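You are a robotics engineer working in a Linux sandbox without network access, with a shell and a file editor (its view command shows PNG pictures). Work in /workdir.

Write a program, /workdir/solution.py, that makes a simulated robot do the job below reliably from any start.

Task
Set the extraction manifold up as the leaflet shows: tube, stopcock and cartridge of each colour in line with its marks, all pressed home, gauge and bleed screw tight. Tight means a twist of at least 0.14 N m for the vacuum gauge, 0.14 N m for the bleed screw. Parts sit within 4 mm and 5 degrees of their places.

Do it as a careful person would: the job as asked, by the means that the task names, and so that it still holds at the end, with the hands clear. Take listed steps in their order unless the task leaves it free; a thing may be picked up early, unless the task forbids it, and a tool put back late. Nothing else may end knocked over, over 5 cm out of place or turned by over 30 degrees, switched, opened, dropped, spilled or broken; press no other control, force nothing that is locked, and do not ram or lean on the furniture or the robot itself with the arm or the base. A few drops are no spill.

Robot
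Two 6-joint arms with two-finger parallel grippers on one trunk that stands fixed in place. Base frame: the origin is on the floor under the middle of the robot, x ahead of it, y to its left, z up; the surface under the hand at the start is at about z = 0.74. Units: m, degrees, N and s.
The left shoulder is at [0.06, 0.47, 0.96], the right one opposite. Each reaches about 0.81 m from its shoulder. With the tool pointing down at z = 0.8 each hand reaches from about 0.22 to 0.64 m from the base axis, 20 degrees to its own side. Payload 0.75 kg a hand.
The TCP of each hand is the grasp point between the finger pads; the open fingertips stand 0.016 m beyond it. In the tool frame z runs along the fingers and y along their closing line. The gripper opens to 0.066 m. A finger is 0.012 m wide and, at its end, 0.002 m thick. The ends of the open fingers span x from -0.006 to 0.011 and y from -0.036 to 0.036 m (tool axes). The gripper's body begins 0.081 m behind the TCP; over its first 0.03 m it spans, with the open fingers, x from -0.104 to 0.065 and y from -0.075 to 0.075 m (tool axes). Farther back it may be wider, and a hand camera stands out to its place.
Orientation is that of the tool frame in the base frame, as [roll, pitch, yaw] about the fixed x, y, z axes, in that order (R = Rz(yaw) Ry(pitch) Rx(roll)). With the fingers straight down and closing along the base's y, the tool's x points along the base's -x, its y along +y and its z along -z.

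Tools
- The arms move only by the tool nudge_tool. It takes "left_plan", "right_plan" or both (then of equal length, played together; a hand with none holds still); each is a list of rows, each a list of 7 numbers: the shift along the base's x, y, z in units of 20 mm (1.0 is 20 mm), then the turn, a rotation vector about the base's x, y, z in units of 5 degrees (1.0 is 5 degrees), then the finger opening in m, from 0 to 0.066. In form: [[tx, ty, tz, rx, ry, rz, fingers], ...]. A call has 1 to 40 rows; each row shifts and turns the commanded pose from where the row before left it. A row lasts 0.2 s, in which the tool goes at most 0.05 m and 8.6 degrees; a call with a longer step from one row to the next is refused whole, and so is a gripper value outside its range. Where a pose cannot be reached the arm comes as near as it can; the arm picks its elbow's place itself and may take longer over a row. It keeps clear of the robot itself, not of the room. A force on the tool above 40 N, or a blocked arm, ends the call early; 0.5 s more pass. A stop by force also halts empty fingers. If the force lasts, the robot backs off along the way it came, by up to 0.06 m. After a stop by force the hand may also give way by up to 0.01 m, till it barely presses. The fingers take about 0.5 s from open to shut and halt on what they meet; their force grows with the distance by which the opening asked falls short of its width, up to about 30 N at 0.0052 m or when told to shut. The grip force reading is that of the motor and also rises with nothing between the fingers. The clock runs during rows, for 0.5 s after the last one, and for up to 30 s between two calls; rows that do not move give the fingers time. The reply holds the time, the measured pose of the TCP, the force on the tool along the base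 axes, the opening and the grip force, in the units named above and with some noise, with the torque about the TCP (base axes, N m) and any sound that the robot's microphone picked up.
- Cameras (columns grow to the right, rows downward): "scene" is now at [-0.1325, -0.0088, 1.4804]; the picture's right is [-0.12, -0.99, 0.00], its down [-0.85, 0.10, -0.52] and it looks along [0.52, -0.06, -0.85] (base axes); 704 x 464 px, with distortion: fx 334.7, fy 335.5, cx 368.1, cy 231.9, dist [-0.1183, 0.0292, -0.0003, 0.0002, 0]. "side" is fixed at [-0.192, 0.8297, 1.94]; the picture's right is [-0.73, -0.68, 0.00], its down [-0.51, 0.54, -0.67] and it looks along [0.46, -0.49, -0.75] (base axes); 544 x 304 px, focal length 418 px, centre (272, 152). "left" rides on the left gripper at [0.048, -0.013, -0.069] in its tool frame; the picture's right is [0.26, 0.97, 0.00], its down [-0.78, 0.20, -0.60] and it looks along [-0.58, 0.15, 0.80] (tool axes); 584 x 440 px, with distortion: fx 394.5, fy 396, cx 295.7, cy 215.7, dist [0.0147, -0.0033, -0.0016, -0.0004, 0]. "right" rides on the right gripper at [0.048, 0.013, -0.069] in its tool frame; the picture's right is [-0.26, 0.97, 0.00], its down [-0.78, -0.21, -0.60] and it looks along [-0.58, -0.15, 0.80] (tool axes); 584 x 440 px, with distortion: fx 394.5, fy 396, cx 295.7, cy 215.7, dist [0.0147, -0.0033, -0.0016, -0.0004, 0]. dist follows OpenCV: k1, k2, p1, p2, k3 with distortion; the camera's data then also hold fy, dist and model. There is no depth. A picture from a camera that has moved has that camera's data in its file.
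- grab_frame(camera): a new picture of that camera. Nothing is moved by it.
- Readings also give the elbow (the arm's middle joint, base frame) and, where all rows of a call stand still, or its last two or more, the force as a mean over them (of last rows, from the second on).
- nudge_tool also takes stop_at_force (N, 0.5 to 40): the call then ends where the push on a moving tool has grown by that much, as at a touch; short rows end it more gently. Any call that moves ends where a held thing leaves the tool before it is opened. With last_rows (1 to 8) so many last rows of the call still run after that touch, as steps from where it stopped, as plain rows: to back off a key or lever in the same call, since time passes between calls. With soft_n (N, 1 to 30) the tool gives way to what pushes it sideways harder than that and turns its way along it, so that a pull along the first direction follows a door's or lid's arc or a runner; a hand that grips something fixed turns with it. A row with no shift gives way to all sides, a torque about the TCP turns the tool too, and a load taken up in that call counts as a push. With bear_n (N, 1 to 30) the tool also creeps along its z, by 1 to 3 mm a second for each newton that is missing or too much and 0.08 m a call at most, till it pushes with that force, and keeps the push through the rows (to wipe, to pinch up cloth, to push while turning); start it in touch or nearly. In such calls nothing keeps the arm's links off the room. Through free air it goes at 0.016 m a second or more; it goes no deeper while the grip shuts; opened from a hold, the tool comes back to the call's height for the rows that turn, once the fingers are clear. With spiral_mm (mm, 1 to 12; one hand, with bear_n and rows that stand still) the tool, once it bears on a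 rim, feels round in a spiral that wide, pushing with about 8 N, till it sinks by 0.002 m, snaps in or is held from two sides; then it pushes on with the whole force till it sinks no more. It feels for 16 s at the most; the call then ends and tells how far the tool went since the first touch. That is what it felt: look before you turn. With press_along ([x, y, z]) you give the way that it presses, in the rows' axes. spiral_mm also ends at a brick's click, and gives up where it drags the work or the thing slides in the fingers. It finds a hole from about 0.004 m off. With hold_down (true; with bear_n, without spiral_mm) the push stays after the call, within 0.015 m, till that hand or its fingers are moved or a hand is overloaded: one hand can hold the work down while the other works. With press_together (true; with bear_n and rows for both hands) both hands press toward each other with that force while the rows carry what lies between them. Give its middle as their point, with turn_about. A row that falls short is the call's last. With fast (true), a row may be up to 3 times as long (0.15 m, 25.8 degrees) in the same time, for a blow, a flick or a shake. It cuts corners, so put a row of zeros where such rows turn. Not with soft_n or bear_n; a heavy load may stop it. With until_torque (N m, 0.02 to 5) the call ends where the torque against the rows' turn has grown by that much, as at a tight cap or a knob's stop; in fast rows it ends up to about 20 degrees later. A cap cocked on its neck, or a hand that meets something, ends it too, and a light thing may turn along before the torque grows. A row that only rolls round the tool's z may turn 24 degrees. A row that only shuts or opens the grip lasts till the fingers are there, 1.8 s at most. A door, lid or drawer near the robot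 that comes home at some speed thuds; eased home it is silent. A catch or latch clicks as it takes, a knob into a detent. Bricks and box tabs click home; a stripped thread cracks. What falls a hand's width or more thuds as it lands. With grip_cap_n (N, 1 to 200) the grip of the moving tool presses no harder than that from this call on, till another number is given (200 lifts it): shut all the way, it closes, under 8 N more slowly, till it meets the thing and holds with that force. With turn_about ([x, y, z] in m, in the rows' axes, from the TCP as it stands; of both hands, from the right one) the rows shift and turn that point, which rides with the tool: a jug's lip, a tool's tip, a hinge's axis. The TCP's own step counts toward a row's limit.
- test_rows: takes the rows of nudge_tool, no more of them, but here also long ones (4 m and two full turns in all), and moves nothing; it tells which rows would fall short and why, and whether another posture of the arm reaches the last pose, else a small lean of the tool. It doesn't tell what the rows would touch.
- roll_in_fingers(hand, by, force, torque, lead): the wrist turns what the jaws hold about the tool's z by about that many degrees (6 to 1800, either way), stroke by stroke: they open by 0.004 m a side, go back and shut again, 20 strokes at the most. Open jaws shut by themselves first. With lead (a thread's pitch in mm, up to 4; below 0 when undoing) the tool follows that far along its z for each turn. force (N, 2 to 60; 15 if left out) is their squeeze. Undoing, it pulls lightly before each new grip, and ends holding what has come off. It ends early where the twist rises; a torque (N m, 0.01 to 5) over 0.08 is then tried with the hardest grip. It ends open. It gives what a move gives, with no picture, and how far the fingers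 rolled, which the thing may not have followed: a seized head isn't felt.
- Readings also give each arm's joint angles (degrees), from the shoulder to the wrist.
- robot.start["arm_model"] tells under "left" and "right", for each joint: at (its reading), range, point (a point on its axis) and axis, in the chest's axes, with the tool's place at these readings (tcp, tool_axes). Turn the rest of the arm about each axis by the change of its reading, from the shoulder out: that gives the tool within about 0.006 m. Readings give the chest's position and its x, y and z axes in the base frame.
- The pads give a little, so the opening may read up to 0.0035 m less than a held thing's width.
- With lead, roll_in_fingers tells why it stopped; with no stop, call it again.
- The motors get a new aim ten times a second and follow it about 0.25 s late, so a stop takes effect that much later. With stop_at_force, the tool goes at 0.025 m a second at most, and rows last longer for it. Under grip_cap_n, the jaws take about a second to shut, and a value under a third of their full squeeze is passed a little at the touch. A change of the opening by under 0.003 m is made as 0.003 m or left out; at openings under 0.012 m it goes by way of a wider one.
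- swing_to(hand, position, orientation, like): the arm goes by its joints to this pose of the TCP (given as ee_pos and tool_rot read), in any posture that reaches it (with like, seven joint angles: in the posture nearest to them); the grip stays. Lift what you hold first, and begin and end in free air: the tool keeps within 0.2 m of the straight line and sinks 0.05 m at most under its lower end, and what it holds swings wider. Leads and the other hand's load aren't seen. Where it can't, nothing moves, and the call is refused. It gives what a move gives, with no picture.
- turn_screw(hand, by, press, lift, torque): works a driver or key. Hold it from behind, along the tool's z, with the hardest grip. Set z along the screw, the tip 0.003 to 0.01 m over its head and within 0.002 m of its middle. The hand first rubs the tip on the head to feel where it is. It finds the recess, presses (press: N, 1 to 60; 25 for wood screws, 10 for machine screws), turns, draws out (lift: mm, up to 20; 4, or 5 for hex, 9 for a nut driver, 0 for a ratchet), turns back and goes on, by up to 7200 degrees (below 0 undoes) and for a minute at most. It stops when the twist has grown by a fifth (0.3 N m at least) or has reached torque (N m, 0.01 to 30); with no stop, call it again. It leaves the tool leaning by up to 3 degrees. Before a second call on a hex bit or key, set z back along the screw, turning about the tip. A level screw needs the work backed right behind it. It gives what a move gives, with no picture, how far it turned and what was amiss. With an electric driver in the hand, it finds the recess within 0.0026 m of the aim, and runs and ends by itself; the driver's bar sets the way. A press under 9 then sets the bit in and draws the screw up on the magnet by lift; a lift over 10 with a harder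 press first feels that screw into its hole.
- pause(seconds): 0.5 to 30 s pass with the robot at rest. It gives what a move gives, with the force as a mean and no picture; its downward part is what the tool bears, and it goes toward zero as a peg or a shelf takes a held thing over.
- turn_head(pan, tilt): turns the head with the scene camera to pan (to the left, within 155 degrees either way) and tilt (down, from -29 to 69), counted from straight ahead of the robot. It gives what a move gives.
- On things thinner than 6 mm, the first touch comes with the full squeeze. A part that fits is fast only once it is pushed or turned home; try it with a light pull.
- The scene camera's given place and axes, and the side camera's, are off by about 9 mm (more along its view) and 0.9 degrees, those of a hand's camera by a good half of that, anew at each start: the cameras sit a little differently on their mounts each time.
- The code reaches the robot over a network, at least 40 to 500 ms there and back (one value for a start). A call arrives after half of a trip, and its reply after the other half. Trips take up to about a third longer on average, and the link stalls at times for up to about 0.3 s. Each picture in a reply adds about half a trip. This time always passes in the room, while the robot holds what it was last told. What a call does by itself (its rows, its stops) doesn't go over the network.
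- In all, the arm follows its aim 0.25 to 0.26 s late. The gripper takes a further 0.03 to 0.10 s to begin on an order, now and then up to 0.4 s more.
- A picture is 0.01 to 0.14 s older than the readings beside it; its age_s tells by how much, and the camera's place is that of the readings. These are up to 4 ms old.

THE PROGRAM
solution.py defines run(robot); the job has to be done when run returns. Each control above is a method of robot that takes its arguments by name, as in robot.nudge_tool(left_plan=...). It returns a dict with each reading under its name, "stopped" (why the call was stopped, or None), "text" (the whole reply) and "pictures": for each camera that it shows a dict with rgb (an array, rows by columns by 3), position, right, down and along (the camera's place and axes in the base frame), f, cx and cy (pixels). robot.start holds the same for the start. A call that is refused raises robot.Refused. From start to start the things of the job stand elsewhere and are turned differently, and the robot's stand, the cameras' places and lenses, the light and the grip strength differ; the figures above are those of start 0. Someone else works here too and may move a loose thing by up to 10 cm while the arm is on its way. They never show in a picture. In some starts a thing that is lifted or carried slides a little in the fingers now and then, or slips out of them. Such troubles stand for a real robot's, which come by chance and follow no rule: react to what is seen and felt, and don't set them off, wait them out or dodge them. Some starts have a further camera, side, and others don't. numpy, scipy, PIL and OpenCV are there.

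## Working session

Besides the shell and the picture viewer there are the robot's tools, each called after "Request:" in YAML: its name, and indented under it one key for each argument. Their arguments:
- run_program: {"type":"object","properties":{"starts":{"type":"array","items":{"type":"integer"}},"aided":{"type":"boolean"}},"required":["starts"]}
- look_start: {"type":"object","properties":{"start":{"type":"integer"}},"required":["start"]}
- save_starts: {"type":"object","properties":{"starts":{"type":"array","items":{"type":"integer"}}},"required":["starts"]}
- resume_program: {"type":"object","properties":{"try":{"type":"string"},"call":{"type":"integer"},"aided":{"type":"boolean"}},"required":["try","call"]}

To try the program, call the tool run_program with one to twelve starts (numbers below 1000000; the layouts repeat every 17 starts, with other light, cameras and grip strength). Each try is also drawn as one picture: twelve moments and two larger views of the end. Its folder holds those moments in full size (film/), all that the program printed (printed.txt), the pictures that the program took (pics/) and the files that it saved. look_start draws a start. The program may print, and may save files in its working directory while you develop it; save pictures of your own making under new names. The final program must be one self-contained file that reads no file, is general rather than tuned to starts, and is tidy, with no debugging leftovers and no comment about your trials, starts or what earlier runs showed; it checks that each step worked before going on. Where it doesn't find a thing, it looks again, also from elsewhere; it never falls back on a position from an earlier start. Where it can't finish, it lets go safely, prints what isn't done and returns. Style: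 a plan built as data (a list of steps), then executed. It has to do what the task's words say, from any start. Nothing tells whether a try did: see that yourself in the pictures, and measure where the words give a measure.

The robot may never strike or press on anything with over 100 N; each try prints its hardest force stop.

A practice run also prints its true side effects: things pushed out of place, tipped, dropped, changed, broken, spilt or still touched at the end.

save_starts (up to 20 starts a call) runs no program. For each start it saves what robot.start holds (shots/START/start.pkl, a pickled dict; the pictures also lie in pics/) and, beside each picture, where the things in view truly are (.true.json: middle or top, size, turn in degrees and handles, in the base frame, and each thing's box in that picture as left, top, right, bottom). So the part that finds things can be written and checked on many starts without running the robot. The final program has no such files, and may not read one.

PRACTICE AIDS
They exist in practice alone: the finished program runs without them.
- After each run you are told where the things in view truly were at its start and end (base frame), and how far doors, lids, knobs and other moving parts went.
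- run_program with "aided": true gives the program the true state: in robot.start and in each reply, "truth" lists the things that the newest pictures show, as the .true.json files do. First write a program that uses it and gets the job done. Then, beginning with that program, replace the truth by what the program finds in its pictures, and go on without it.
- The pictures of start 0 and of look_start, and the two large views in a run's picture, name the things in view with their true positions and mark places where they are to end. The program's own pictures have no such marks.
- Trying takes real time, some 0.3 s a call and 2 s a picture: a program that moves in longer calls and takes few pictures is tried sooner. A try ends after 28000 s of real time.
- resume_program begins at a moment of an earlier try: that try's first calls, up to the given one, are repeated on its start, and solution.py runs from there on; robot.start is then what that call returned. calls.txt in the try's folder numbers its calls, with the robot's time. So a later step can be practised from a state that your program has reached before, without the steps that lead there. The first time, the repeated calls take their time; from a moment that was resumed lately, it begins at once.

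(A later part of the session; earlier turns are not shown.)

```bash
cd /workdir/dev; cat p11_crew.py p13_run.py
```

```text
# ----------------------------------------------------------------------------------------------
# The job
# ----------------------------------------------------------------------------------------------

PHASES = (("carrier",), ("tube",), ("lid", "gauge", "bleed screw", "stopcock", "cartridge"))
# How the carrier and the lid are threaded into the tank, one corner first and then along its walls: how far
# that corner keeps from the end and from the side and how high it is over the rim (mm), then roll and pitch.
THREADING = ((8, 5, 12, 12, 3.5), (8, 5, -8, 12, 3.5), (-6, 5, -8, 12, 3.5), (-5, 5, -8, 12, 0),
             (-4, -2, -8, 12, 0), (-3, -1, -10, 0, 0), (0, 0, -18, 0, 0))
CARRIER_DROP = 20 * MM
CRAMPED = 2.5
TRIES, TIME_LIMIT = 12, 5000


def threading(ends, sides):
    """The poses of the carrier or lid on its way in, about the pose in which it meets the rim."""
    corner = np.array([132.5 * ends, 31.5 * sides, 0]) * MM
    return [pose(corner + np.array([-ends * x, -sides * y, z]) * MM,
                 turn(np.radians([-sides * roll, ends * pitch, 0]))) @ pose(-corner)
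            for x, y, z, roll, pitch in THREADING]


class Crew:
    """Both hands, of which one works while the other is parked."""

    def __init__(self, robot):
        self.robot, self.bench = robot, Bench(robot)
        self.hands = [Fitter(robot, side, self.bench) for side in ("left", "right")]
        self.aside, self.mapped = [], False
        # Each new look round starts from another side.
        self.gazes, self.swings = [(0, 45), (8, 49), (-8, 42)], [-15, 75, -35, 35, -75, 15]

    def other(self, hand):
        return self.hands[1 - self.hands.index(hand)]

    @property
    def holder(self):
        return next((hand for hand in self.hands if hand.load), None)

    def engage(self, hand):
        if hand.reply["clock"] > TIME_LIMIT:
            raise Hopeless("it has taken too long")
        self.other(hand).park()
        return hand

    def nearest(self, thing):
        return min(self.hands, key=lambda hand: hand.distance(thing.frame))

    def park(self):
        for hand in self.hands:
            hand.park()

    def find_things(self):
        bench = self.bench
        self.park()
        (pan, tilt), self.gazes = self.gazes[0], self.gazes[1:] + self.gazes[:1]
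        self.robot.turn_head(pan=pan, tilt=tilt)
        bench.survey()
        survey = Survey(bench, self.hands)
        sides = {thing: self.nearest(thing) for thing in (bench.lid, bench.carrier, *bench.racks)}
        for hand in map(self.engage, self.hands):
            for thing in [thing for thing, nearest in sides.items() if nearest is hand]:
                if thing.is_rack:
                    survey.read(hand, thing)
                else:
                    survey.record(hand, thing, hand.seek(thing, ROUGH_LOOK))
            racks = [rack for rack in bench.racks if self.nearest(rack) is hand and rack not in sides]
            survey.circle(hand, min(racks or [bench.carrier, bench.lid], key=lambda thing: hand.distance(thing.frame)))
            with suppress(Lost):
                survey.record(hand, bench.tank, hand.seek(bench.tank))
        self.mapped = True
        for t in bench.things: log(t.name, fmt(t.frame))  #D

    def bring_tank(self, kind):
        """Moves the tank to where the hands reach it for a kind of errand, and for as many as can be after it.
        The carrier or the lid is set aside if it is badly in the way."""
        bench, tank, first = self.bench, self.bench.tank, [kind in phase for phase in PHASES].index(True)
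        for _ in range(8):
            errands, stations = errands_for(bench), Stations(bench, self.hands)
            phases = [[errand for kind in phase for errand in errands[kind]] for phase in PHASES[first:]]
            move = stations.next_move(phases)
            loose = [t for t in (bench.carrier, bench.lid) if t not in tank.stack + self.aside]
            if loose and move.cost > CRAMPED:
                cost, _, thing = min((stations.next_move(phases, t).cost, abs(t.frame[1, 3]), t) for t in loose)
                if cost <= move.cost - 1:
                    self.set_aside(thing)
                    continue
            if not np.isfinite(move.cost):
                raise Trouble("there is no way to bring the tank within reach")
            if move.turned:
                tank.frame = tank.frame @ planar(0, 0, 180)
            if not move.hand:
                return
            log('MOVE', move.hand.side, tuple(move.wall), fmt(move.frames[0]), fmt(move.frames[-1]))  #D
            self.engage(move.hand).shift_tank(tank, move.wall, move.frames)
        raise Trouble("the tank does not get to where the hands reach it")

    def set_aside(self, thing):
        log('ASIDE', thing.name)  #D
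        choice = self.choose([Errand(thing.name, thing, None, thing, np.eye(4))])
        self.engage(choice.hand).fetch(choice)
        choice.hand.put_back()
        self.aside.append(thing)
        self.retrieve()

    def choose(self, errands):
        """The next of the errands, which is the one for the farthest seat, and the best way to do it."""
        shoulder = self.nearest(errands[0].source).linkage.shoulder
        errand = max(errands, key=lambda e: np.linalg.norm((e.target.frame @ e.seat)[:3, 3] - shoulder))
        return min((hand.choose(errand) for hand in self.hands), key=lambda choice: choice.cost)

    def fit(self, kind):
        """Fetches and fits all things of a kind."""
        while True:
            checkpoint(self)  #D
            self.retrieve()
            holder = self.holder
            if not holder:
                errands = errands_for(self.bench)[kind]
                if not errands:
                    return
                choice = self.choose(errands)
                if not np.isfinite(choice.cost):
                    self.bring_tank(kind)
                    choice = self.choose(errands)
                log('=====', choice.errand.name, choice.hand.side, 'cost %.2f' % choice.cost, 'tilt %.0f' % (180 - lean_of(choice.grip)), 'head %.0f' % heading_of(choice.grip), 'turns %.0f %.0f' % (yaw_of(choice.start), yaw_of(choice.seat)))  #D
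                holder = self.engage(choice.hand)
                holder.fetch(choice)
            self.deliver(holder)

    def deliver(self, holder):
        errand = self.engage(holder).choice.errand
        if not errand.target:
            return holder.lay_down()
        cost, seat = holder.best_seat(errand, holder.choice.grip)
        if not np.isfinite(cost) or holder.attempts >= FITTING_ATTEMPTS:
            return holder.put_back()
        holder.attempts += 1
        if errand.part:
            holder.insert(errand.target, seat)
        else:
            self.put_in_tank(holder, self.other(holder))

    def put_in_tank(self, holder, watcher):
        """One hand threads the carrier or the lid into the tank, which it hides from that hand's camera.
        The other hand watches."""
        errand = holder.choice.errand
        thing, tank = errand.source, errand.target

        def at(change):
            return tank.frame @ lift(errand.entry) @ errand.seat @ change @ inverse(holder.load.grip)

        def watch(earlier):
            holder.regard_load(holder.picture())
            seen = None if watcher.parked else watcher.watch(holder, tank, earlier)
            while seen is None:
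                view = next(views, None)
                if view is None:
                    raise Lost(tank)
                watcher.travel(view, within=10 * MM)
                seen = watcher.watch(holder, tank, None)
            return seen

        ways = [threading(*corner) for corner in product((1, -1), repeat=2)]
        way = min(ways, key=lambda poses: holder.stretch(at(poses[0])))
        views = watcher.viewpoints(tank, 0.09, (0.36, 0.4, 0.45), np.vstack([holder.limb(at(step)) for step in way]))
        watcher.opening = WIDEST
        holder.travel(holder.within_reach(at(lift(0.04))))
        seen = watch(None)
        holder.go(at(lift(0.015) @ way[0]), step=15 * MM, within=4 * MM)
        seen = watch(seen)
        holder.go(at(way[0]), step=8 * MM, within=2 * MM)
        holder.glide(*map(at, way[1:]), step=4 * MM, free=False)
        holder.regard_load(holder.picture())
        watcher.watch(holder, tank, seen)
        drop = CARRIER_DROP if thing is self.bench.carrier else 0
        holder.lower(at(lift(drop - errand.entry)))
        height = holder.load_over(tank.frame @ errand.seat)
        if height > 1.5 * drop + 8 * MM or lean_of(holder.tool @ holder.load.grip) > 4:
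            raise Trouble(f"the {thing.name} does not go into the tank")
        if not drop:
            holder.push(holder.tool, 12)
            holder.ease()
        thing.frame = tank.frame @ errand.seat
        tank.carry(thing)
        holder.let_go(holder.width + 6 * MM)
        holder.look(thing, first=True)
        rel('tank', thing.name)  #D

    def screw_in(self, part):
        lid = self.bench.lid
        self.fit(part.kind)
        place = tool_pose(apply(lid.frame @ lid.seat(part), UP * 0.03), 0)
        self.engage(min(self.hands, key=lambda hand: hand.stretch(place))).tighten(lid, part)

    def search(self):
        """Looks for the stray round its last place and then farther off, until two views agree on how it lies."""
        bench, views = self.bench, []
        places = np.array(list(product(np.arange(0.28, 0.74, 0.15), np.arange(-0.6, 0.61, 0.15), [BENCH])))
        places = sorted(places[bench.well_inside(places)], key=lambda place: np.linalg.norm(place - bench.last_seen))
        bench.stray.frame, self.swings = None, self.swings[-2:] + self.swings[:-2]
        for index, (x, y, _) in enumerate([bench.last_seen] * 2 + places):
            place = np.array([x, y, BENCH + 0.04])
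            hand = sorted(self.hands, key=lambda hand: hand.distance(pose(place)))[int(index == 1)]
            if hand.distance(pose(place)) > 0.72:
                continue
            self.engage(hand).opening = WIDEST
            distance = 0.27 if bench.stray.holds else 0.38
            for view in islice(hand.overlooks(place, distance, self.swings), 2 if index else 3):
                hand.travel(view, within=10 * MM)
                views.append(hand.surplus(place))
                for earlier in views[-2:-5:-1]:
                    frame = make_out(bench, [earlier, views[-1]])
                    if frame is not None:
                        log('FOUND', bench.stray.name, fmt(frame), 'lean %.0f' % lean_of(frame), 'centre', apply(frame, bench.stray.model.corners.mean(0))); truth(bench.stray.name)  #D
                        return frame
        raise Hopeless(f"the {bench.stray.name} is nowhere on the bench")

    def retrieve(self):
        """Finds the stray, if there is one. A small part is brought back to its rack, the carrier stood up."""
        bench = self.bench
        for _ in range(6):
            if bench.stray and not self.holder:
                bench.take_in(self.search())
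            if not bench.stray:
                return
            checkpoint(self)  #D
            if not self.holder:
                choice = (rescue if bench.stray.holds else righting)(bench, self.hands)
                log('RESCUE', choice.hand.side, 'cost %.2f' % choice.cost, 'to', choice.errand.target and choice.errand.target.name, fmt(choice.seat), 'grip', fmt(choice.grip), 'tool', fmt(bench.stray.frame @ choice.grip), 'leans %.0f %.0f' % (180 - lean_of(bench.stray.frame @ choice.grip), 180 - lean_of(choice.grip)))  #D
                self.engage(choice.hand).fetch(choice)
            errand = self.holder.choice.errand
            self.deliver(self.holder)
            if errand.target and errand.part in errand.target.holds:
                bench.lose(errand.target, errand.part, (errand.target.frame @ errand.seat)[:3, 3])
        raise Hopeless(f"the {bench.stray.name} cannot be put in order")

    def find_again(self, thing):
        """Looks for a thing that is not in its place, first with the scene camera and then from close by."""
        self.park()
        self.bench.locate(thing)
        free = [hand for hand in self.hands if not hand.load or hand.choice.errand.part]
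        try:
            self.engage(min(free, key=lambda hand: hand.distance(thing.frame))).inspect(thing)
        except Lost:
            if self.holder or thing.stack not in ([self.bench.carrier], [self.bench.lid]):
                raise
            self.bench.lose(thing, None, thing.frame[:3, 3])

    def get_clear(self):
        for hand in self.hands:
            if not hand.parked and hand.tool[2, 3] < BENCH + 0.25:
                hand.rise()

    def recover(self, trouble):
        """Gets the hands clear after some trouble, and finds again what was lost."""
        self.get_clear()
        if self.mapped and isinstance(trouble, Lost) and trouble.thing is not self.bench.stray:
            self.find_again(trouble.thing.stack[-1])
        if self.holder and self.holder.choice.errand.target is self.holder.choice.errand.source:
            self.holder.put_back()
        self.retrieve()

    def persist(self, step, *arguments):
        """Does a step; after any trouble it puts things in order and takes the step up again."""
        trouble = None
        for _ in range(TRIES):
            try:
                if trouble:
                    self.recover(trouble)
                return step(self, *arguments)
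            except (Trouble, ValueError, self.robot.Refused) as met:
                trouble = met
                print(f"Trying again: {trouble}")
        raise Hopeless(trouble)

    def give_up(self):
        """Sets down whatever is held, and takes the hands away."""
        for way in (Fitter.put_back, Fitter.lay_down, Fitter.lay_down):
            with suppress(Exception):
                self.get_clear()
                if self.holder:
                    way(self.holder)
        with suppress(Exception):
            self.get_clear()
            self.park()


PLAN = [
    ("find the things", Crew.find_things),
    ("bring the tank within reach for the carrier", Crew.bring_tank, "carrier"),
    ("set the carrier into the tank", Crew.fit, "carrier"),
    ("bring the tank within reach for the tubes", Crew.bring_tank, "tube"),
    ("put the tubes into the carrier", Crew.fit, "tube"),
    ("bring the tank within reach for the lid and its parts", Crew.bring_tank, "lid"),
    ("put the lid on", Crew.fit, "lid"),
    ("screw the gauge in", Crew.screw_in, GAUGE),
    ("screw the bleed screw in", Crew.screw_in, BLEED),
    ("press the stopcocks home", Crew.fit, "stopcock"),
    ("press the cartridges home", Crew.fit, "cartridge"),
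    ("take the hands away", Crew.park),
]
def run(robot):
    crew = Crew(robot)
    for index, (words, step, *arguments) in enumerate(PLAN):
        try:
            crew.persist(step, *arguments)
        except Exception as reason:
            crew.give_up()
            print(f"Giving up: {reason}. Not done:", "; ".join(words for words, *_ in PLAN[index:-1]))
            return
        print(f"Done: {words}")
```

```bash
cd /workdir/dev; cat m.py l.sh s.sh b.sh fl.py; ls /workdir/runs | tail -8; ./l.sh 056_start119 'call 17' 40 2>/dev/null | cut -c1-200 | head -60
```

```text
# m.py run cols scale n n n ... : montage of overlay pictures -> /tmp/a.png
from dv import *
d=rundir(sys.argv[1]); sc=float(sys.argv[3])
sheet([cv2.resize(cv2.imread(d+'/p%03d.jpg'%int(n))[...,::-1],None,fx=sc,fy=sc,interpolation=cv2.INTER_AREA) for n in sys.argv[4:]],int(sys.argv[2]))
#!/bin/bash
# l.sh run [from-regex] [n lines] [filter-out]
f=$(ls -d /workdir/runs/$1*/ | tail -1)log.txt
sed -n "/${2:-.}/,\$p" $f | grep -vE "${4:-miss|read_rack}" | head -${3:-60} | sed -E 's/ +/ /g; s/\[ /[/g; s/ [0-9]+s\]/]/' | cut -c1-${W:-210}
#!/bin/bash
# s.sh run-prefix : short summary of every start of a run
for d in /workdir/runs/$1*/; do echo "== $(basename $d)"; grep -E "${2:-TROUBLE|CRASH|DONE|SNAP|NIP|stopped|thud|crack|MOVE}" $d/log.txt | grep -v 'torque grew' | sed -E 's/ +/ /g; s/\[ /[/g; s/ [0-9]+s\]/]/; s/\|-?0.0 -?0.0//g; s/ 740.0//g' | cut -c1-${W:-200}; done
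#!/bin/bash
# [D='{"red tube":[12]}'] [X='3,["tube","lid"]'] [K='{"red tube":5}'] [F='{"red tube":3,"red tube/rack":2}'] [T=tries] b.sh [last step] [run call] -> dev solution.py
cd /workdir/dev; R=None; [ -n "$2" ] && R="'$(ls -d /workdir/runs/$2*/ | tail -1)ck$3.pkl'"
echo "RESUME, LAST, TRIES = $R, ${1:-99}, ${T:-12}; DROPS.update(${D:-}); KNOCK.update(${K:-}); FAIL.update(${F:-}); WATCH = ${WD:-3600}; RANDOM = ${X:-None}" > /tmp/cfg.py
./mk.sh p1_base.py p2_solids.py p3_vision.py p4_things.py p5_arm.py p6_bench.py p7_hand.py p8_racks.py p9_plan.py p10_fitter.py p12_strays.py p11_crew.py dbg.py /tmp/cfg.py drun.py
# loader for fits.pkl: L=Run('030_start0'); L.fits ; L.picture(rec)
from dv import *
import re
G={'__name__':'sol'}
load('p1_base.py','p2_solids.py','p3_vision.py','p4_things.py','p5_arm.py','p6_bench.py','p7_hand.py','p8_racks.py','p9_plan.py','p10_fitter.py','p11_crew.py','p12_strays.py',g=G)
G.update(log=lambda *a:None, fmt=lambda f:'', rel=lambda *a:None, truth=lambda *a:None, checkpoint=lambda c:None)
globals().update({k:v for k,v in G.items() if not k.startswith('__')})
class U(pickle.Unpickler):
    def persistent_load(self,p): return None if p=='robot' else G[p]
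class Run:
    def __init__(s,n):
        s.d=rundir(n); s.fits=U(open(s.d+'/fits.pkl','rb')).load()
        s.files=sorted([f for f in glob.glob(s.d+'/pics/*.png') if '/000_' not in f],key=lambda f:int(re.search(r'(\d+)_[^/]*$',f).group(1)))
    def by(s,n): return [r for r in s.fits if r['n']==n]
    def data(s,k):
        f=s.files[k]; d=json.load(open(f[:-4]+'.json')); d['rgb']=np.array(Image.open(f).convert('RGB')); return d
    def raw(s,n): return s.data(s.by(n)[0]['k'])['rgb'][::-1,::-1]
    def picture(s,r): return Picture(s.data(r['k']),r['frame'],r['bench'])
    def ck(s,c): return U(open(s.d+'/ck%d.pkl'%c,'rb')).load()[0]
def draw(pic,model,frame,box,sc=4,gamma=0.7):
    """raw crop (unflipped box x0,y0,x1,y1 in flipped coordinates) with all model edge points"""
    im=np.clip(pic.colours*pic.bench*(170/pic.bench.mean()),0,255); im=(255*(im/255)**gamma).astype('uint8')[::-1,::-1]
    x0,y0,x1,y1=box; im=np.ascontiguousarray(cv2.resize(im[y0:y1,x0:x1],None,fx=sc,fy=sc,interpolation=cv2.INTER_CUBIC))
    if model is not None:
        px=pic.size-1-pic.project(apply(frame,model.edges(apply(inverse(frame),pic.eye))[0]))
        for p in px: cv2.circle(im,tuple(int(v) for v in ((p-(x0,y0)+0.5)*sc-0.5)*16),22,(0,255,255),-1,cv2.LINE_AA,4)
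    return im
def around(pic,model,frame,m=14):
    px=pic.size-1-pic.project(apply(frame,model.corners)); lo=np.maximum(px.min(0)-m,0).astype(int); hi=np.minimum(px.max(0)+m,pic.size).astype(int)
    return (*lo,*hi)
Cylinder.through=0
054_start119
054_start120
054_start121
054_start122
055_start122
056_start114
056_start119
056_start122
```

```bash
cd /workdir/dev; grep -nE 'TROUBLE|find<look|=====|CHECK' /workdir/runs/056_start119/log.txt | sed -E 's/ +/ /g' | cut -c1-190 | sed -n 1,70p
```

```text
147:[49 121s] ===== carrier left cost 0.09 tilt 16 head -0 turns 0 0
152:[52 134s] fit p21 find<look<sight<fetch s0.91 w0.63 d0.79 n291 ch [ 0.1 -0.2 -0.2] [ 0.2 -0.2 0. ]
197:[76 176s] fit p32 find<look<put_in_tank<deliver s0.89 w0.46 d1.09 n211 ch [2.5 0.1 1.9] [ 0.2 -0.3 -0.1]
206:[76 176s] ===== purple tube left cost 0.42 tilt 24 head -0 turns 30 0
211:[79 186s] fit p33 find<look<sight<fetch s0.89 w0.62 d1.01 n221 ch [ 0.1 0.2 -0.5] [0. 0. 0.1]
213:[79 186s] CHECK tube rack tube (-0.1 -0.1 -0.1|-0.3 0.4 -0.0) s0.81
227:[88 199s] fit p37 find<look<sight<insert s0.92 w0.88 d1.60 n84 ch [-0.5 -0.3 1. ] [ 0.2 -0. -0.2]
264:[105 218s] CHECK carrier tube (-0.2 0.1 0.6|-0.4 -0.5 0.0) s0.77
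269:[106 220s] ===== blue tube left cost 0.15 tilt 24 head -0 turns 30 0
272:[108 226s] fit p43 find<look<sight<fetch s0.89 w0.62 d1.12 n193 ch [-0.2 0.1 -1.5] [ 0. 0. -0.]
274:[108 226s] CHECK tube rack tube (-0.2 -0.1 -0.0|-0.2 0.4 -0.0) s0.82
288:[117 239s] fit p47 find<look<sight<insert s0.93 w0.93 d1.30 n95 ch [ 0.9 -0.6 1.2] [ 0.2 -0. -0. ]
336:[138 263s] CHECK carrier tube (-0.2 0.3 0.1|-0.3 0.2 -0.0) s0.87
341:[139 264s] ===== green tube left cost 0.13 tilt 24 head -0 turns 30 0
344:[141 269s] fit p57 find<look<sight<fetch s0.90 w0.67 d1.14 n160 ch [-0.2 0.1 -1.6] [-0. 0.2 0.6]
346:[141 269s] CHECK tube rack tube (-0.1 -0.1 -0.2|-0.3 0.4 -0.0) s0.84
361:[150 279s] TROUBLE Trouble forced failure green tube @ _ins:2987<deliver:2705<fit:2694
366:[151 282s] TROUBLE Trouble forced failure green tube @ _ins:2987<deliver:2705<fit:2694
371:[152 284s] TROUBLE Trouble forced failure green tube @ _ins:2987<deliver:2705<fit:2694
376:[153 286s] TROUBLE Trouble forced failure green tube/rack @ _ins:2987<put_back:2017<deliver:2702<fit:2694
378:[153 286s] TROUBLE Trouble forced failure green tube/rack @ _ins:2987<put_back:2017<recover:2826
410:[166 341s] fit p64 find<look<sight<fetch s0.85 w0.81 d1.68 n60 ch [0.3 0.2 0. ] [-0. 0.3 -0. ]
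425:[175 356s] fit p68 find<look<sight<insert s0.85 w0.85 d3.33 n28 ch [ 0.6 -0.4 0.3] [ 0. 0. -0.5]
426:[175 356s] fit p68 find<look<sight<insert s0.30 w0.09 d3.62 n61 ch [7.5 1.6 0.2] [ 0. 0.1 -1.8]
427:[175 356s] fit p68 find<look<sight<insert s0.19 w0.13 d4.21 n65 ch [ 2.9 -0.5 -0.1] [-0. 0. -1.1]
428:[175 356s] fit p68 find<look<sight<insert s0.39 w0.39 d5.50 n20 ch [-0.6 5.1 0.2] [ 0. 0. -1.2]
429:[175 356s] TROUBLE Lost the tube rack was not found @ look:1319<sight:1900<insert:2038<_ins:2988<deliver:2705<retrieve:2798<recover:2827
444:[182 373s] fit p70 find<look<sight<insert s0.83 w0.83 d3.32 n24 ch [ 0.4 -1.1 0. ] [-0. -0. -0.]
445:[182 373s] fit p70 find<look<sight<insert s0.32 w0.22 d2.80 n88 ch [2.8 4.8 0.2] [ 0. 0. -0.8]
446:[182 373s] fit p70 find<look<sight<insert s0.34 w0.32 d4.94 n52 ch [14.1 3.8 1.4] [-0. 0.3 -1.3]
447:[182 373s] fit p70 find<look<sight<insert s0.34 w0.14 d3.70 n49 ch [-0.3 2.6 -0.2] [ 0. 0. -2.8]
448:[182 373s] TROUBLE Lost the tube rack was not found @ look:1319<sight:1900<insert:2038<_ins:2988<deliver:2705<retrieve:2798<recover:2827
462:[189 391s] fit p72 find<look<sight<insert s0.76 w0.76 d3.33 n16 ch [-0.4 -0.7 0. ] [ 0. 0. -0.1]
463:[189 391s] fit p72 find<look<sight<insert s0.36 w0.23 d2.85 n62 ch [2.5 4.3 0.1] [ 0. 0.1 -2.6]
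464:[189 391s] fit p72 find<look<sight<insert s0.34 w0.17 d3.35 n69 ch [9.9 3.7 0.4] [ 0. 0.1 -1.9]
465:[189 391s] fit p72 find<look<sight<insert s0.26 w0.24 d5.21 n68 ch [8.1 3.4 0.5] [ 0. 0.1 -0.3]
466:[189 391s] TROUBLE Lost the tube rack was not found @ look:1319<sight:1900<insert:2038<_ins:2988<deliver:2705<retrieve:2798<recover:2827
503:[207 438s] fit p77 find<look<sight<fetch s0.88 w0.83 d1.50 n69 ch [-0.1 -0.2 0.4] [-0. -0. 0.]
517:[215 446s] TROUBLE Trouble the left hand does not get into line with the green tube @ line_up:1918<descend:1907<fetch:1958<retrieve:2796<recover:2827
535:[222 470s] fit p83 find<look<sight<fetch s0.82 w0.62 d1.49 n72 ch [-0.1 -0.5 0. ] [ 0.1 -0. -0. ]
547:[229 476s] TROUBLE Trouble the left hand does not get into line with the green tube @ line_up:1918<descend:1907<fetch:1958<retrieve:2796<recover:2827
565:[236 500s] fit p89 find<look<sight<fetch s0.80 w0.65 d1.40 n77 ch [-0.1 -0.2 0. ] [ 0.1 -0.4 -0. ]
577:[243 506s] TROUBLE Trouble the left hand does not get into line with the green tube @ line_up:1918<descend:1907<fetch:1958<retrieve:2796<recover:2827
595:[250 527s] fit p95 find<look<sight<fetch s0.83 w0.83 d1.72 n68 ch [0.5 0.1 0.2] [-0. 0. 0.]
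632:[270 566s] fit p102 find<look<sight<fetch s0.84 w0.78 d1.66 n64 ch [ 0. -0.1 -0.2] [0.4 0.1 0. ]
651:[279 581s] fit p106 find<look<sight<insert s0.74 w0.74 d3.37 n14 ch [ 1.4 -0.9 0.2] [ 0. 0. -0.4]
652:[279 581s] fit p106 find<look<sight<insert s0.35 w0.15 d4.15 n57 ch [7.8 3.7 0.3] [ 0. 0.1 -1.5]
653:[279 581s] fit p106 find<look<sight<insert s0.15 w0.11 d2.94 n112 ch [3.4 1. 0.1] [ 0. -0. 0.9]
654:[279 581s] fit p106 find<look<sight<insert s0.22 w0.13 d4.96 n78 ch [5. 3.2 0.4] [ 0. 0.1 -0.6]
655:[279 581s] TROUBLE Lost the tube rack was not found @ look:1319<sight:1900<insert:2038<_ins:2988<deliver:2705<retrieve:2798<recover:2827
674:[286 599s] fit p108 find<look<sight<insert s0.91 w0.91 d2.96 n50 ch [-0.4 -1.1 0.2] [ 0.1 0. -0. ]
729:[311 625s] CHECK tube rack tube (-0.1 0.1 0.4|0.0 -0.2 0.0) s0.83
749:[316 637s] ===== green tube left cost 0.16 tilt 16 head -0 turns 30 0
752:[318 646s] fit p119 find<look<sight<fetch s0.90 w0.77 d1.00 n147 ch [ 0.2 0.1 -0.6] [-0.2 0.2 0.1]
754:[318 646s] CHECK tube rack tube (-0.1 -0.1 -0.1|-0.4 0.4 0.0) s0.86
770:[328 659s] fit p123 find<look<sight<insert s0.89 w0.74 d1.17 n129 ch [ 0.8 -0.2 1.1] [ 0.2 -0.1 -0.1]
798:[341 673s] CHECK carrier tube (-0.1 0.2 0.2|-0.2 0.1 0.0) s0.76
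803:[342 675s] ===== yellow tube left cost 0.03 tilt 8 head -0 turns 60 0
806:[344 680s] fit p129 find<look<sight<fetch s0.97 w0.95 d1.32 n192 ch [ 0.1 -0.3 -1.4] [ 0.1 0.1 -0.2]
808:[344 680s] CHECK tube rack tube (-0.1 -0.1 -0.1|0.3 -0.1 0.0) s0.64
822:[353 693s] fit p133 find<look<sight<insert s0.86 w0.42 d1.03 n170 ch [ 0.7 -0.2 1. ] [ 0.1 -0.1 -0. ]
849:[365 705s] CHECK carrier tube (-0.3 0.1 -0.2|-0.5 -0.0 -0.0) s0.72
854:[366 707s] ===== red tube left cost 0.08 tilt 16 head -0 turns 45 75
857:[368 711s] fit p139 find<look<sight<fetch s0.93 w0.78 d1.10 n147 ch [-0.2 0.4 -1.9] [0. 0.1 0.2]
859:[368 711s] CHECK tube rack tube (-0.1 -0.1 -0.1|-0.2 0.1 0.0) s0.78
879:[380 728s] fit p143 find<look<sight<insert s0.61 w0.50 d1.73 n189 ch [0.8 1. 0.9] [-0.1 -0.1 0. ]
880:[380 728s] fit p143 find<look<sight<insert s0.43 w0.37 d1.98 n189 ch [-5.2 9.2 0.6] [-0. 0.1 -4.4]
881:[380 728s] fit p143 find<look<sight<insert s0.48 w0.12 d1.12 n411 ch [ 2. -4.9 -0.1] [-0.1 0. -2.6]
882:[380 728s] fit p143 find<look<sight<insert s0.42 w0.39 d1.18 n307 ch [ 8.2 7. -0. ] [ 0. 0.1 -2.3]
897:[384 734s] TROUBLE Trouble the red tube has swung in the fingers @ regard_load:1858<glance:1299<look:1313<line_up:1913<descend:1906<insert:2039<_ins:2988<deliver:2705<fit:2694
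```

```bash
cd /workdir/dev; python m.py 056_start119 2 0.9 68 70 106 108; grep -nE 'find<look<sight<insert' /workdir/runs/056_start122/log.txt | sed -E 's/ +/ /g' | cut -c1-150 | sed -n 1,45p
```

```text
297:[113 254s] fit p44 find<look<sight<insert s0.94 w0.81 d0.54 n285 ch [ 0.5 -0.3 -0.3] [ 0.3 0.1 -0.1]
318:[119 264s] fit p46 find<look<sight<insert s0.96 w0.96 d0.69 n268 ch [-0.1 0.5 -0.1] [ 0.1 0. -0.2]
374:[146 298s] fit p56 find<look<sight<insert s0.89 w0.76 d0.69 n186 ch [0.1 0.1 0.2] [ 0. -0. -0.]
424:[170 329s] fit p66 find<look<sight<insert s0.92 w0.86 d0.50 n438 ch [-0.3 0.2 0.1] [0.1 0.2 0.1]
476:[195 363s] fit p76 find<look<sight<insert s0.90 w0.76 d0.48 n390 ch [ 0.3 -0.2 0.3] [0.2 0.2 0.1]
741:[270 460s] fit p103 find<look<sight<insert s0.91 w0.81 d0.34 n545 ch [0.3 0.1 0.4] [0.4 0. 0.1]
760:[275 472s] fit p105 find<look<sight<insert s0.92 w0.84 d2.73 n78 ch [ 2. -0.6 -0.7] [ 0. -0.1 -0.3]
915:[343 536s] fit p131 find<look<sight<insert s0.90 w0.90 d6.10 n46 ch [ 0.3 0. -0.9] [ 0.1 -0. 0.1]
916:[343 536s] fit p131 find<look<sight<insert s0.11 w0.10 d6.14 n23 ch [-0.3 -0.1 -0. ] [-0. -0. 0.1]
917:[343 536s] fit p131 find<look<sight<insert s0.00 w0.00 d6.90 n33 ch [-0.5 0.4 -0. ] [-0. -0. -0.1]
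918:[343 536s] fit p131 find<look<sight<insert s0.13 w0.02 d5.07 n79 ch [5.2 0.2 0.1] [ 0. -0. -0.1]
970:[371 602s] fit p140 find<look<sight<insert s0.86 w0.86 d8.31 n30 ch [-0. -2.1 0.1] [-0. -0. -0.]
971:[371 602s] fit p140 find<look<sight<insert s0.12 w0.00 d3.64 n63 ch [ 1.4 6.1 -0.1] [ 0. 0. -2.4]
972:[371 602s] fit p140 find<look<sight<insert s0.05 w0.01 d5.59 n35 ch [-0.3 -1.8 0. ] [-0. 0. 0.4]
973:[371 602s] fit p140 find<look<sight<insert s0.24 w0.14 d5.07 n45 ch [-5.1 -5.9 -0.3] [-0. -0. 2.9]
988:[378 622s] fit p142 find<look<sight<insert s0.86 w0.86 d8.32 n31 ch [-0. -1.6 0.1] [-0. -0. -0.]
989:[378 622s] fit p142 find<look<sight<insert s0.12 w0.03 d6.75 n27 ch [ 0.9 -2.7 0.1] [-0. 0. 0.9]
990:[378 622s] fit p142 find<look<sight<insert s0.14 w0.14 d6.18 n38 ch [ 2.2 -1.3 0.2] [-0. 0. 0.5]
991:[378 622s] fit p142 find<look<sight<insert s0.24 w0.17 d4.82 n41 ch [-7.9 1.8 -0.7] [ 0. -0.1 -0.9]
1008:[386 644s] fit p144 find<look<sight<insert s0.86 w0.86 d8.32 n31 ch [ 0. -1.9 0.1] [-0. 0. 0.1]
1009:[386 644s] fit p144 find<look<sight<insert s0.29 w0.27 d5.44 n33 ch [2.8 2.4 0.1] [ 0. 0. -0.8]
1010:[386 644s] fit p144 find<look<sight<insert s0.14 w0.13 d5.96 n32 ch [ 7.2 -0.6 0.6] [-0. 0.1 0.6]
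1011:[386 644s] fit p144 find<look<sight<insert s0.02 w0.02 d7.07 n36 ch [0.8 5.6 0.1] [ 0. 0. -1.8]
1067:[416 713s] fit p153 find<look<sight<insert s0.88 w0.88 d6.17 n37 ch [ 1.8 -1.4 -0.1] [ 0. -0.1 0.1]
1068:[416 713s] fit p153 find<look<sight<insert s0.02 w0.01 d5.95 n70 ch [-0.7 -0.4 0. ] [-0. 0. 0.1]
1069:[416 713s] fit p153 find<look<sight<insert s0.12 w0.08 d3.70 n63 ch [4.1 2.4 0.3] [ 0. 0. -0.8]
1070:[416 713s] fit p153 find<look<sight<insert s0.18 w0.17 d5.80 n33 ch [-0.2 -3.1 0.1] [-0. 0. 1.]
1089:[425 737s] fit p155 find<look<sight<insert s0.88 w0.88 d8.13 n38 ch [-0. -2. 0.1] [-0. -0. -0.1]
1090:[425 737s] fit p155 find<look<sight<insert s0.23 w0.18 d5.09 n43 ch [0. 5.3 0. ] [ 0. -0. -0.9]
1091:[425 737s] fit p155 find<look<sight<insert s0.18 w0.04 d6.86 n40 ch [ 0.3 -3.8 -0.1] [ 0. -0. 0.6]
1092:[425 737s] fit p155 find<look<sight<insert s0.15 w0.09 d4.50 n49 ch [-11.3 -1.3 -0.6] [ 0. -0.1 0.7]
1108:[432 758s] fit p157 find<look<sight<insert s0.88 w0.88 d8.14 n36 ch [-0. -1.9 -0. ] [ 0. -0. -0.]
1109:[432 758s] fit p157 find<look<sight<insert s0.20 w0.17 d6.11 n35 ch [-2.3 -1.3 -0.1] [ 0. -0. 0.3]
1110:[432 758s] fit p157 find<look<sight<insert s0.10 w0.02 d6.63 n46 ch [-0.9 -1.1 -0.1] [-0. -0. 0.1]
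1111:[432 758s] fit p157 find<look<sight<insert s0.01 w0.00 d5.11 n88 ch [-1.7 -0.3 0. ] [0. 0. 0.2]
1166:[461 827s] fit p166 find<look<sight<insert s0.89 w0.89 d5.36 n42 ch [ 1.4 -1.8 -0. ] [ 0. -0. 0.]
1167:[461 827s] fit p166 find<look<sight<insert s0.00 w0.00 d6.99 n62 ch [-0.2 -0.8 0.1] [0. 0. 0.1]
1168:[461 827s] fit p166 find<look<sight<insert s0.15 w0.14 d6.34 n36 ch [-2.9 0.1 -0.2] [ 0. -0. -0.1]
1169:[461 827s] fit p166 find<look<sight<insert s0.23 w0.19 d5.85 n35 ch [ 0.3 -5.4 0.1] [-0. 0. 2.2]
1184:[468 849s] fit p168 find<look<sight<insert s0.90 w0.90 d5.24 n44 ch [ 2. -1.6 0.3] [ 0. -0. 0.]
1185:[468 849s] fit p168 find<look<sight<insert s0.01 w0.01 d6.76 n65 ch [-0.3 -0.4 0. ] [0. 0. 0.2]
1186:[468 849s] fit p168 find<look<sight<insert s0.13 w0.05 d6.71 n25 ch [1.6 1.6 0.1] [-0. 0. -0.4]
1187:[468 849s] fit p168 find<look<sight<insert s0.06 w0.05 d3.80 n84 ch [-0.1 6.3 -0.2] [-0. -0. -1.1]
1206:[477 873s] fit p170 find<look<sight<insert s0.89 w0.89 d5.72 n40 ch [ 1.7 -1.5 0.4] [ 0. -0. 0.1]
1207:[477 873s] fit p170 find<look<sight<insert s0.18 w0.12 d6.22 n34 ch [-1.3 -3.2 -0.1] [-0. -0. 0.9]
```

View /tmp/a.png

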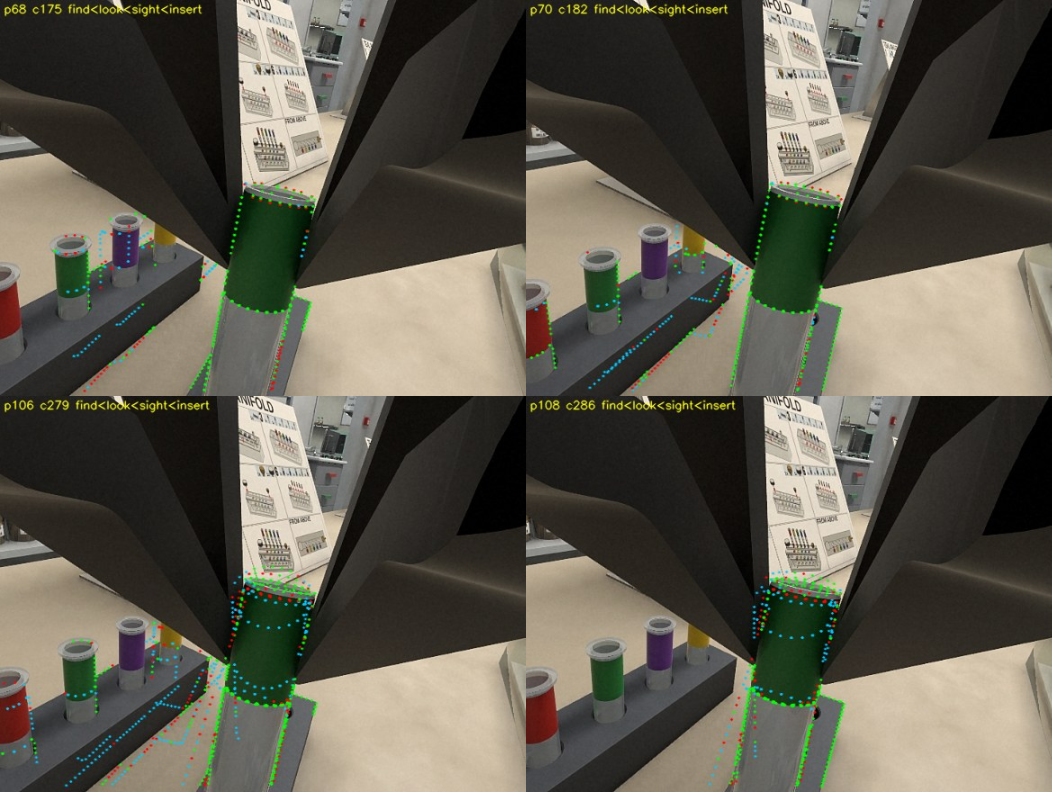

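```bash
cd /workdir/dev; sed -n 1,235p p3_vision.py
```

```text
# ----------------------------------------------------------------------------------------------
# Pictures, and fitting models to them
# ----------------------------------------------------------------------------------------------

def tones(colours):
    """Brightness, green against red and blue against green, as logarithms."""
    logs = np.log(np.maximum(colours, 0) + 0.08)
    return np.stack([np.log(np.maximum(colours.mean(-1), 0) + 0.08),
                     logs[..., 1] - logs[..., 0], logs[..., 2] - logs[..., 1]], -1)


def hues(shades):
    """How far tones lie toward each of the five colours, as cosines, and how far they are from grey."""
    casts, pure = [t[..., 1:] - tones(np.array(LOOKS["white"][:3]))[1:] / 2
                   for t in (shades, tones(np.array([LOOKS[name][:3] for name in COLOURS])))]
    return unit(casts) @ unit(pure).T, np.linalg.norm(casts, axis=-1)


def bench_colour(pixels):
    """The commonest warm, bright colour among the pixels."""
    pixels = pixels.reshape(-1, 3)
    level = pixels.mean(1)
    pixels = pixels[(level > 0.55 * np.percentile(level, 90)) & (pixels.max(1) < 252)] + 1
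    casts = np.log(pixels[:, 1:] / pixels[:, :2])
    counts, reds, blues = np.histogram2d(*casts.T, bins=100, range=[(-0.6, 0.4)] * 2)
    counts = cv2.GaussianBlur(counts, (0, 0), 1.2)
    peaks = np.argwhere((counts == cv2.dilate(counts, np.ones((5, 5)))) & (counts > 0.25 * counts.max()))
    red, blue = peaks[np.argmin(peaks.sum(1))]
    near = np.hypot(casts[:, 0] - reds[red] - 0.005, casts[:, 1] - blues[blue] - 0.005) < 0.03
    return np.median(pixels[near], 0)


class Picture:
    """A picture with its lens and the camera's pose; colours are multiples of the bench's."""

    def __init__(self, data, frame=None, bench=None):
        axes = np.column_stack([data["right"], data["down"], data["along"]])
        self.frame = pose(data["position"], Rotation.from_matrix(axes).as_matrix()) if frame is None else frame
        self.focal = np.array([data["f"], data.get("fy", data["f"])])
        self.centre = np.array([data["cx"], data["cy"]])
        self.distortion = np.array(data.get("dist", np.zeros(5)), float)
        rgb = np.asarray(data["rgb"], np.float32)
        self.size = np.array(rgb.shape[1::-1])
        small = cv2.blur(rgb, (3, 3))[::3, ::3].reshape(-1, 3)
        self.bench = bench_colour(small) if bench is None else bench
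        ratios = small / self.bench
        bare = (np.abs(tones(ratios)[:, 1:]).max(1) < 0.035) & (ratios.mean(1) > 0.5)
        level = np.median(ratios[bare]) if bare.mean() > 0.04 else np.percentile(ratios.mean(1), 90) / 1.1
        self.colours = (rgb / (self.bench * level)).astype(np.float32)

    @property
    def eye(self):
        return self.frame[:3, 3]

    def project(self, points):
        """Pixels of points; those behind or far beside the camera land far outside the picture."""
        seen = (points - self.eye) @ self.frame[:3, :3]
        depth = np.maximum(seen[..., 2], 1e-6)
        x, y = np.clip(seen[..., 0] / depth, -9, 9), np.clip(seen[..., 1] / depth, -9, 9)
        k1, k2, p1, p2, k3 = self.distortion
        square = np.minimum(x * x + y * y, 2.5)
        radial = 1 + square * (k1 + square * (k2 + square * k3))
        bent = np.stack([x * radial + 2 * p1 * x * y + p2 * (square + 2 * x * x),
                         y * radial + 2 * p2 * x * y + p1 * (square + 2 * y * y)], -1)
        return bent * self.focal + self.centre - 0.5

    def rays(self, pixels):
        lens = np.array([[self.focal[0], 0, self.centre[0]], [0, self.focal[1], self.centre[1]], [0, 0, 1]])
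        flat = cv2.undistortPoints(np.asarray(pixels, float).reshape(-1, 1, 2) + 0.5, lens, self.distortion)
        return unit(np.column_stack([flat[:, 0], np.ones(len(flat))])) @ self.frame[:3, :3].T

    def shows(self, pixels, margin=0):
        return ((pixels > margin) & (pixels < self.size - 1 - margin)).all(-1)

    def sample(self, pixels, image=None):
        pixels = pixels.astype(np.float32)
        return cv2.remap(self.colours if image is None else image, pixels[..., 0], pixels[..., 1],
                         cv2.INTER_LINEAR, borderMode=cv2.BORDER_REPLICATE)


class Matches:
    """The edges of a model that should show in a picture, and where they are found in it."""

    def __init__(self, picture, model, frame, others, search):
        self.picture = picture
        points, tangents, trust, glass = model.edges(apply(inverse(frame), picture.eye))
        placed = apply(frame, points)
        pixels = picture.project(placed)
        along = picture.project(placed + tangents @ frame[:3, :3].T * MM) - pixels
        scale = np.linalg.norm(along, axis=1)
        stride = np.ceil(4.0 / (scale * EDGE_SPACING / MM + 1e-6)).clip(1, 99).astype(int)
        index = np.flatnonzero(picture.shows(pixels, 5) & (np.arange(len(points)) % stride == 0))
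        self.count = 0
        if len(index):
            index, sides = self._showing(index, placed, pixels, unit(along), glass, [(model, frame)] + others)
            self.count = len(index)
        self.index, self.points, self.trust = index, points[index], trust[index]
        self.normals = unit(along[index]) @ np.array([[0.0, 1.0], [-1.0, 0.0]])
        self.pixels = pixels[index]
        self.shifts = self.steps = np.zeros((0, 2 * search + 1))
        if self.count:
            self.shifts, self.steps = self._search(sides, glass[index], search)

    def _showing(self, index, placed, pixels, along, glass, scene):
        """Keeps the edge points that are in sight and have a clear, lone step of colour."""
        picture = self.picture
        away = placed[index] - picture.eye
        reach = np.linalg.norm(away, axis=1)
        index = index[trace(scene, picture.eye, away / reach[:, None], reach)[1] > 0.4]
        if not len(index):
            return index, None
        normals = along[index] @ np.array([[0.0, 1.0], [-1.0, 0.0]])
        probes = pixels[index, None] + np.array([-2.2, -0.5, 0.5, 2.2])[:, None] * normals[:, None]
        sides = tones(trace(scene, picture.eye, picture.rays(probes))).reshape(-1, 4, 3)
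        weights = np.array([1.0, 4.0, 3.0])
        step = np.linalg.norm((sides[:, 2] - sides[:, 1]) * weights, axis=1)
        clutter = sum(np.linalg.norm((sides[:, a] - sides[:, b]) * weights, axis=1) for a, b in ((0, 1), (2, 3)))
        keep = (step > np.where(glass[index], 0.08, 0.12)) & (clutter < 0.4 * step)
        return index[keep], sides[keep, 1:3]

    def _search(self, sides, glass, search):
        """The steps of colour along each normal: where they lie, and how like the expected one they are."""
        offsets = np.arange(-search - 4, search + 5)
        along = self.normals @ np.array([[0.0, 1.0], [-1.0, 0.0]])
        line = self.pixels[:, None] + offsets[:, None] * self.normals[:, None]
        spread = np.where(glass, 2.0, 1.0)[:, None, None] * along[:, None]
        profile = np.mean([self.picture.sample(line + k * spread) for k in (-1.5, -0.5, 0.5, 1.5)], 0)
        profile = cv2.sepFilter2D(profile, -1, np.array([0.25, 0.5, 0.25]), np.ones(1))
        shades, expected = tones(profile), sides[:, 1] - sides[:, 0]
        tint = cv2.sepFilter2D(shades[..., 1], -1, np.array([-1.0, -1.0, 0, 1.0, 1.0]), np.ones(1))
        strength = np.where(glass[:, None], (tint * np.sign(expected[:, 1:2]))[:, 1:-1],
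                            np.linalg.norm(profile[:, 2:] - profile[:, :-2], axis=2))[:, 2:-2]
        before, peak, after = strength[:, :-2], strength[:, 1:-1], strength[:, 2:]
        left, right = shades[:, 2:-6], shades[:, 6:-2]
        size = np.linalg.norm(expected[:, 1:], axis=1, keepdims=True)
        grain = 0.02 * (np.exp(-sides[..., 0].min(1, keepdims=True)) - 0.8)
        slack = np.column_stack([0.22 + 0.4 * np.abs(expected[:, 0]),
                                 0.02 + 0.4 * size + grain, 0.03 + 0.4 * size + grain])
        cost = (((right - left - 0.85 * expected[:, None]) / slack[:, None]) ** 2).sum(2)
        for seen, side in ((left, sides[:, 0]), (right, sides[:, 1])):
            vivid = np.linalg.norm(side[:, 1:], axis=1, keepdims=True)
            slack = np.array([0.6, 0.05, 0.07]) + np.array([0, 0.45, 0.45]) * (vivid + 0.3 * size + 2 * grain)
            cost += np.minimum((((seen - side[:, None]) / slack[:, None]) ** 2).sum(2), 5)
        faint = np.where(glass, 0.03, 0.05)[:, None]
        quality = np.exp(-cost / 6) * np.maximum(peak, 0) ** 2 / (peak ** 2 + faint ** 2)
        quality *= (peak >= before) & (peak > after)
        within = (0.5 * (after - before) / np.maximum(2 * peak - before - after, 1e-6)).clip(-0.5, 0.5)
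        return offsets[4:-4] + within, quality

    def predict(self, frame):
        """How many pixels each edge shifts along its normal if the model stands at frame."""
        return ((self.picture.project(apply(frame, self.points)) - self.pixels) * self.normals).sum(1)


class Fit:
    """The pose of a model that best explains the edges in a picture with other things in it.

    The pose may leave the guess by about slack = (mm along x, y, z, degrees about x, y, z), about the
    pivot and in the room's axes or in given ones of the model. Edges are searched for within fewer and
    fewer pixels.
    """

    def __init__(self, picture, model, others, guess, slack, pivot=(0, 0, 0), searches=(24, 8, 4), axes=None):
        self.guess, self.pivot = guess, np.asarray(pivot, float)
        axes = guess[:3, :3].T if axes is None else axes
        root = np.kron(np.eye(2), axes) / np.r_[np.array(slack[:3]) * MM, np.radians(slack[3:])]
        self.stiffness = root @ root.T
        self.change = np.zeros(6)
        for search in searches:
            self.matches = Matches(picture, model, self.frame, others, search)
            if search > 6 and self.matches.steps.any():
                self._vote(search)
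            for tolerance in np.geomspace(1.0 + search / 6, 0.7 + search / 16, 4):
                self._improve(tolerance)
        self._judge()

    def moved(self, change):
        rotation = turn(change[3:])
        return self.guess @ pose(self.pivot + change[:3] - rotation @ self.pivot, rotation)

    @property
    def frame(self):
        return self.moved(self.change)

    def _linearise(self):
        shifts = self.matches.predict(self.frame)
        moved = [self.matches.predict(self.moved(self.change + 1e-6 * axis)) for axis in np.eye(6)]
        return shifts, (np.column_stack(moved) - shifts[:, None]) / 1e-6

    def _nearest(self, shifts, tolerance):
        """For each edge, how far the likeliest step lies from it, and how good that step is."""
        errors = shifts[:, None] - self.matches.shifts
        best = np.argmax(self.matches.steps / (1 + (errors / (2 * tolerance)) ** 2), 1)[:, None]
        return np.take_along_axis(errors, best, 1)[:, 0], np.take_along_axis(self.matches.steps, best, 1)[:, 0]

    def _vote(self, search):
        """Draws poses from handfuls of steps and takes the one that the most telling edges agree with."""
        slopes, steps, trust = self._linearise()[1], self.matches.steps, self.matches.trust
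        spread = np.linalg.inv(slopes.T @ (slopes * trust[:, None]) / 4 + self.stiffness)
        say = np.sqrt(((slopes @ spread) * slopes).sum(1)) * trust
        chances = (steps ** 2 * say[:, None]).ravel()
        drawn = np.random.default_rng(0).choice(chances.size, (1500, 8), p=chances / chances.sum())
        chosen, shifts = slopes[drawn // steps.shape[1]], self.matches.shifts.ravel()[drawn][..., None]
        across = chosen.transpose(0, 2, 1) / 2
        changes = np.linalg.solve(across @ chosen + self.stiffness,
                                  across @ shifts - (self.stiffness @ self.change)[:, None])[..., 0]
        changes[0] = 0
        width = 0.8 + search / 16
        near = cv2.GaussianBlur(steps, (0, 0), width, sigmaY=0.01, borderType=cv2.BORDER_CONSTANT) * 2.5 * width
        near = np.pad(np.minimum(near, steps.max(1, keepdims=True)), ((0, 0), (1, 1)))
        columns = np.rint(changes @ slopes.T).astype(int).clip(-search - 1, search + 1) + search + 1
        strain = (((self.change + changes) @ self.stiffness) * (self.change + changes)).sum(1)
        votes = near[np.arange(len(say)), columns] @ say / say.sum()
        self.change = self.change + changes[np.argmax(votes - 0.004 * strain)]

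    def _improve(self, tolerance):
        shifts, slopes = self._linearise()
        errors, quality = self._nearest(shifts, tolerance)
        weights = quality * self.matches.trust / (1 + (errors / tolerance) ** 2) ** 2 / (2 * tolerance) ** 2
        self.information = slopes.T @ (slopes * weights[:, None]) + self.stiffness
        self.change = self.change - np.linalg.solve(
            self.information, slopes.T @ (weights * errors) + self.stiffness @ self.change)

    def _judge(self):
        """support is the share of the expected edges that are where the model puts them, weakest the
        same for the direction with the least of it, and doubt how far the pivot may be off."""
        shifts, slopes = self._linearise()
        errors, quality = self._nearest(shifts, 1.0)
        trust = self.matches.trust
        agreed = trust * (np.abs(errors) < 1.5) * (quality > 0.12)
        expected, found = [slopes.T @ (slopes * share[:, None]) / 20 + self.stiffness for share in (trust, agreed)]
        self.support = agreed.sum() / (trust.sum() + 5)
        self.weakest = min(np.linalg.eigvals(np.linalg.solve(expected, found)).real.min(), self.support)
        self.doubt = np.sqrt(np.trace(np.linalg.inv(self.information)[:3, :3]))
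```

```bash
cd /workdir/dev; python m.py 056_start122 3 0.7 131 140 153 166 105 103
```

```text
(no output)
```

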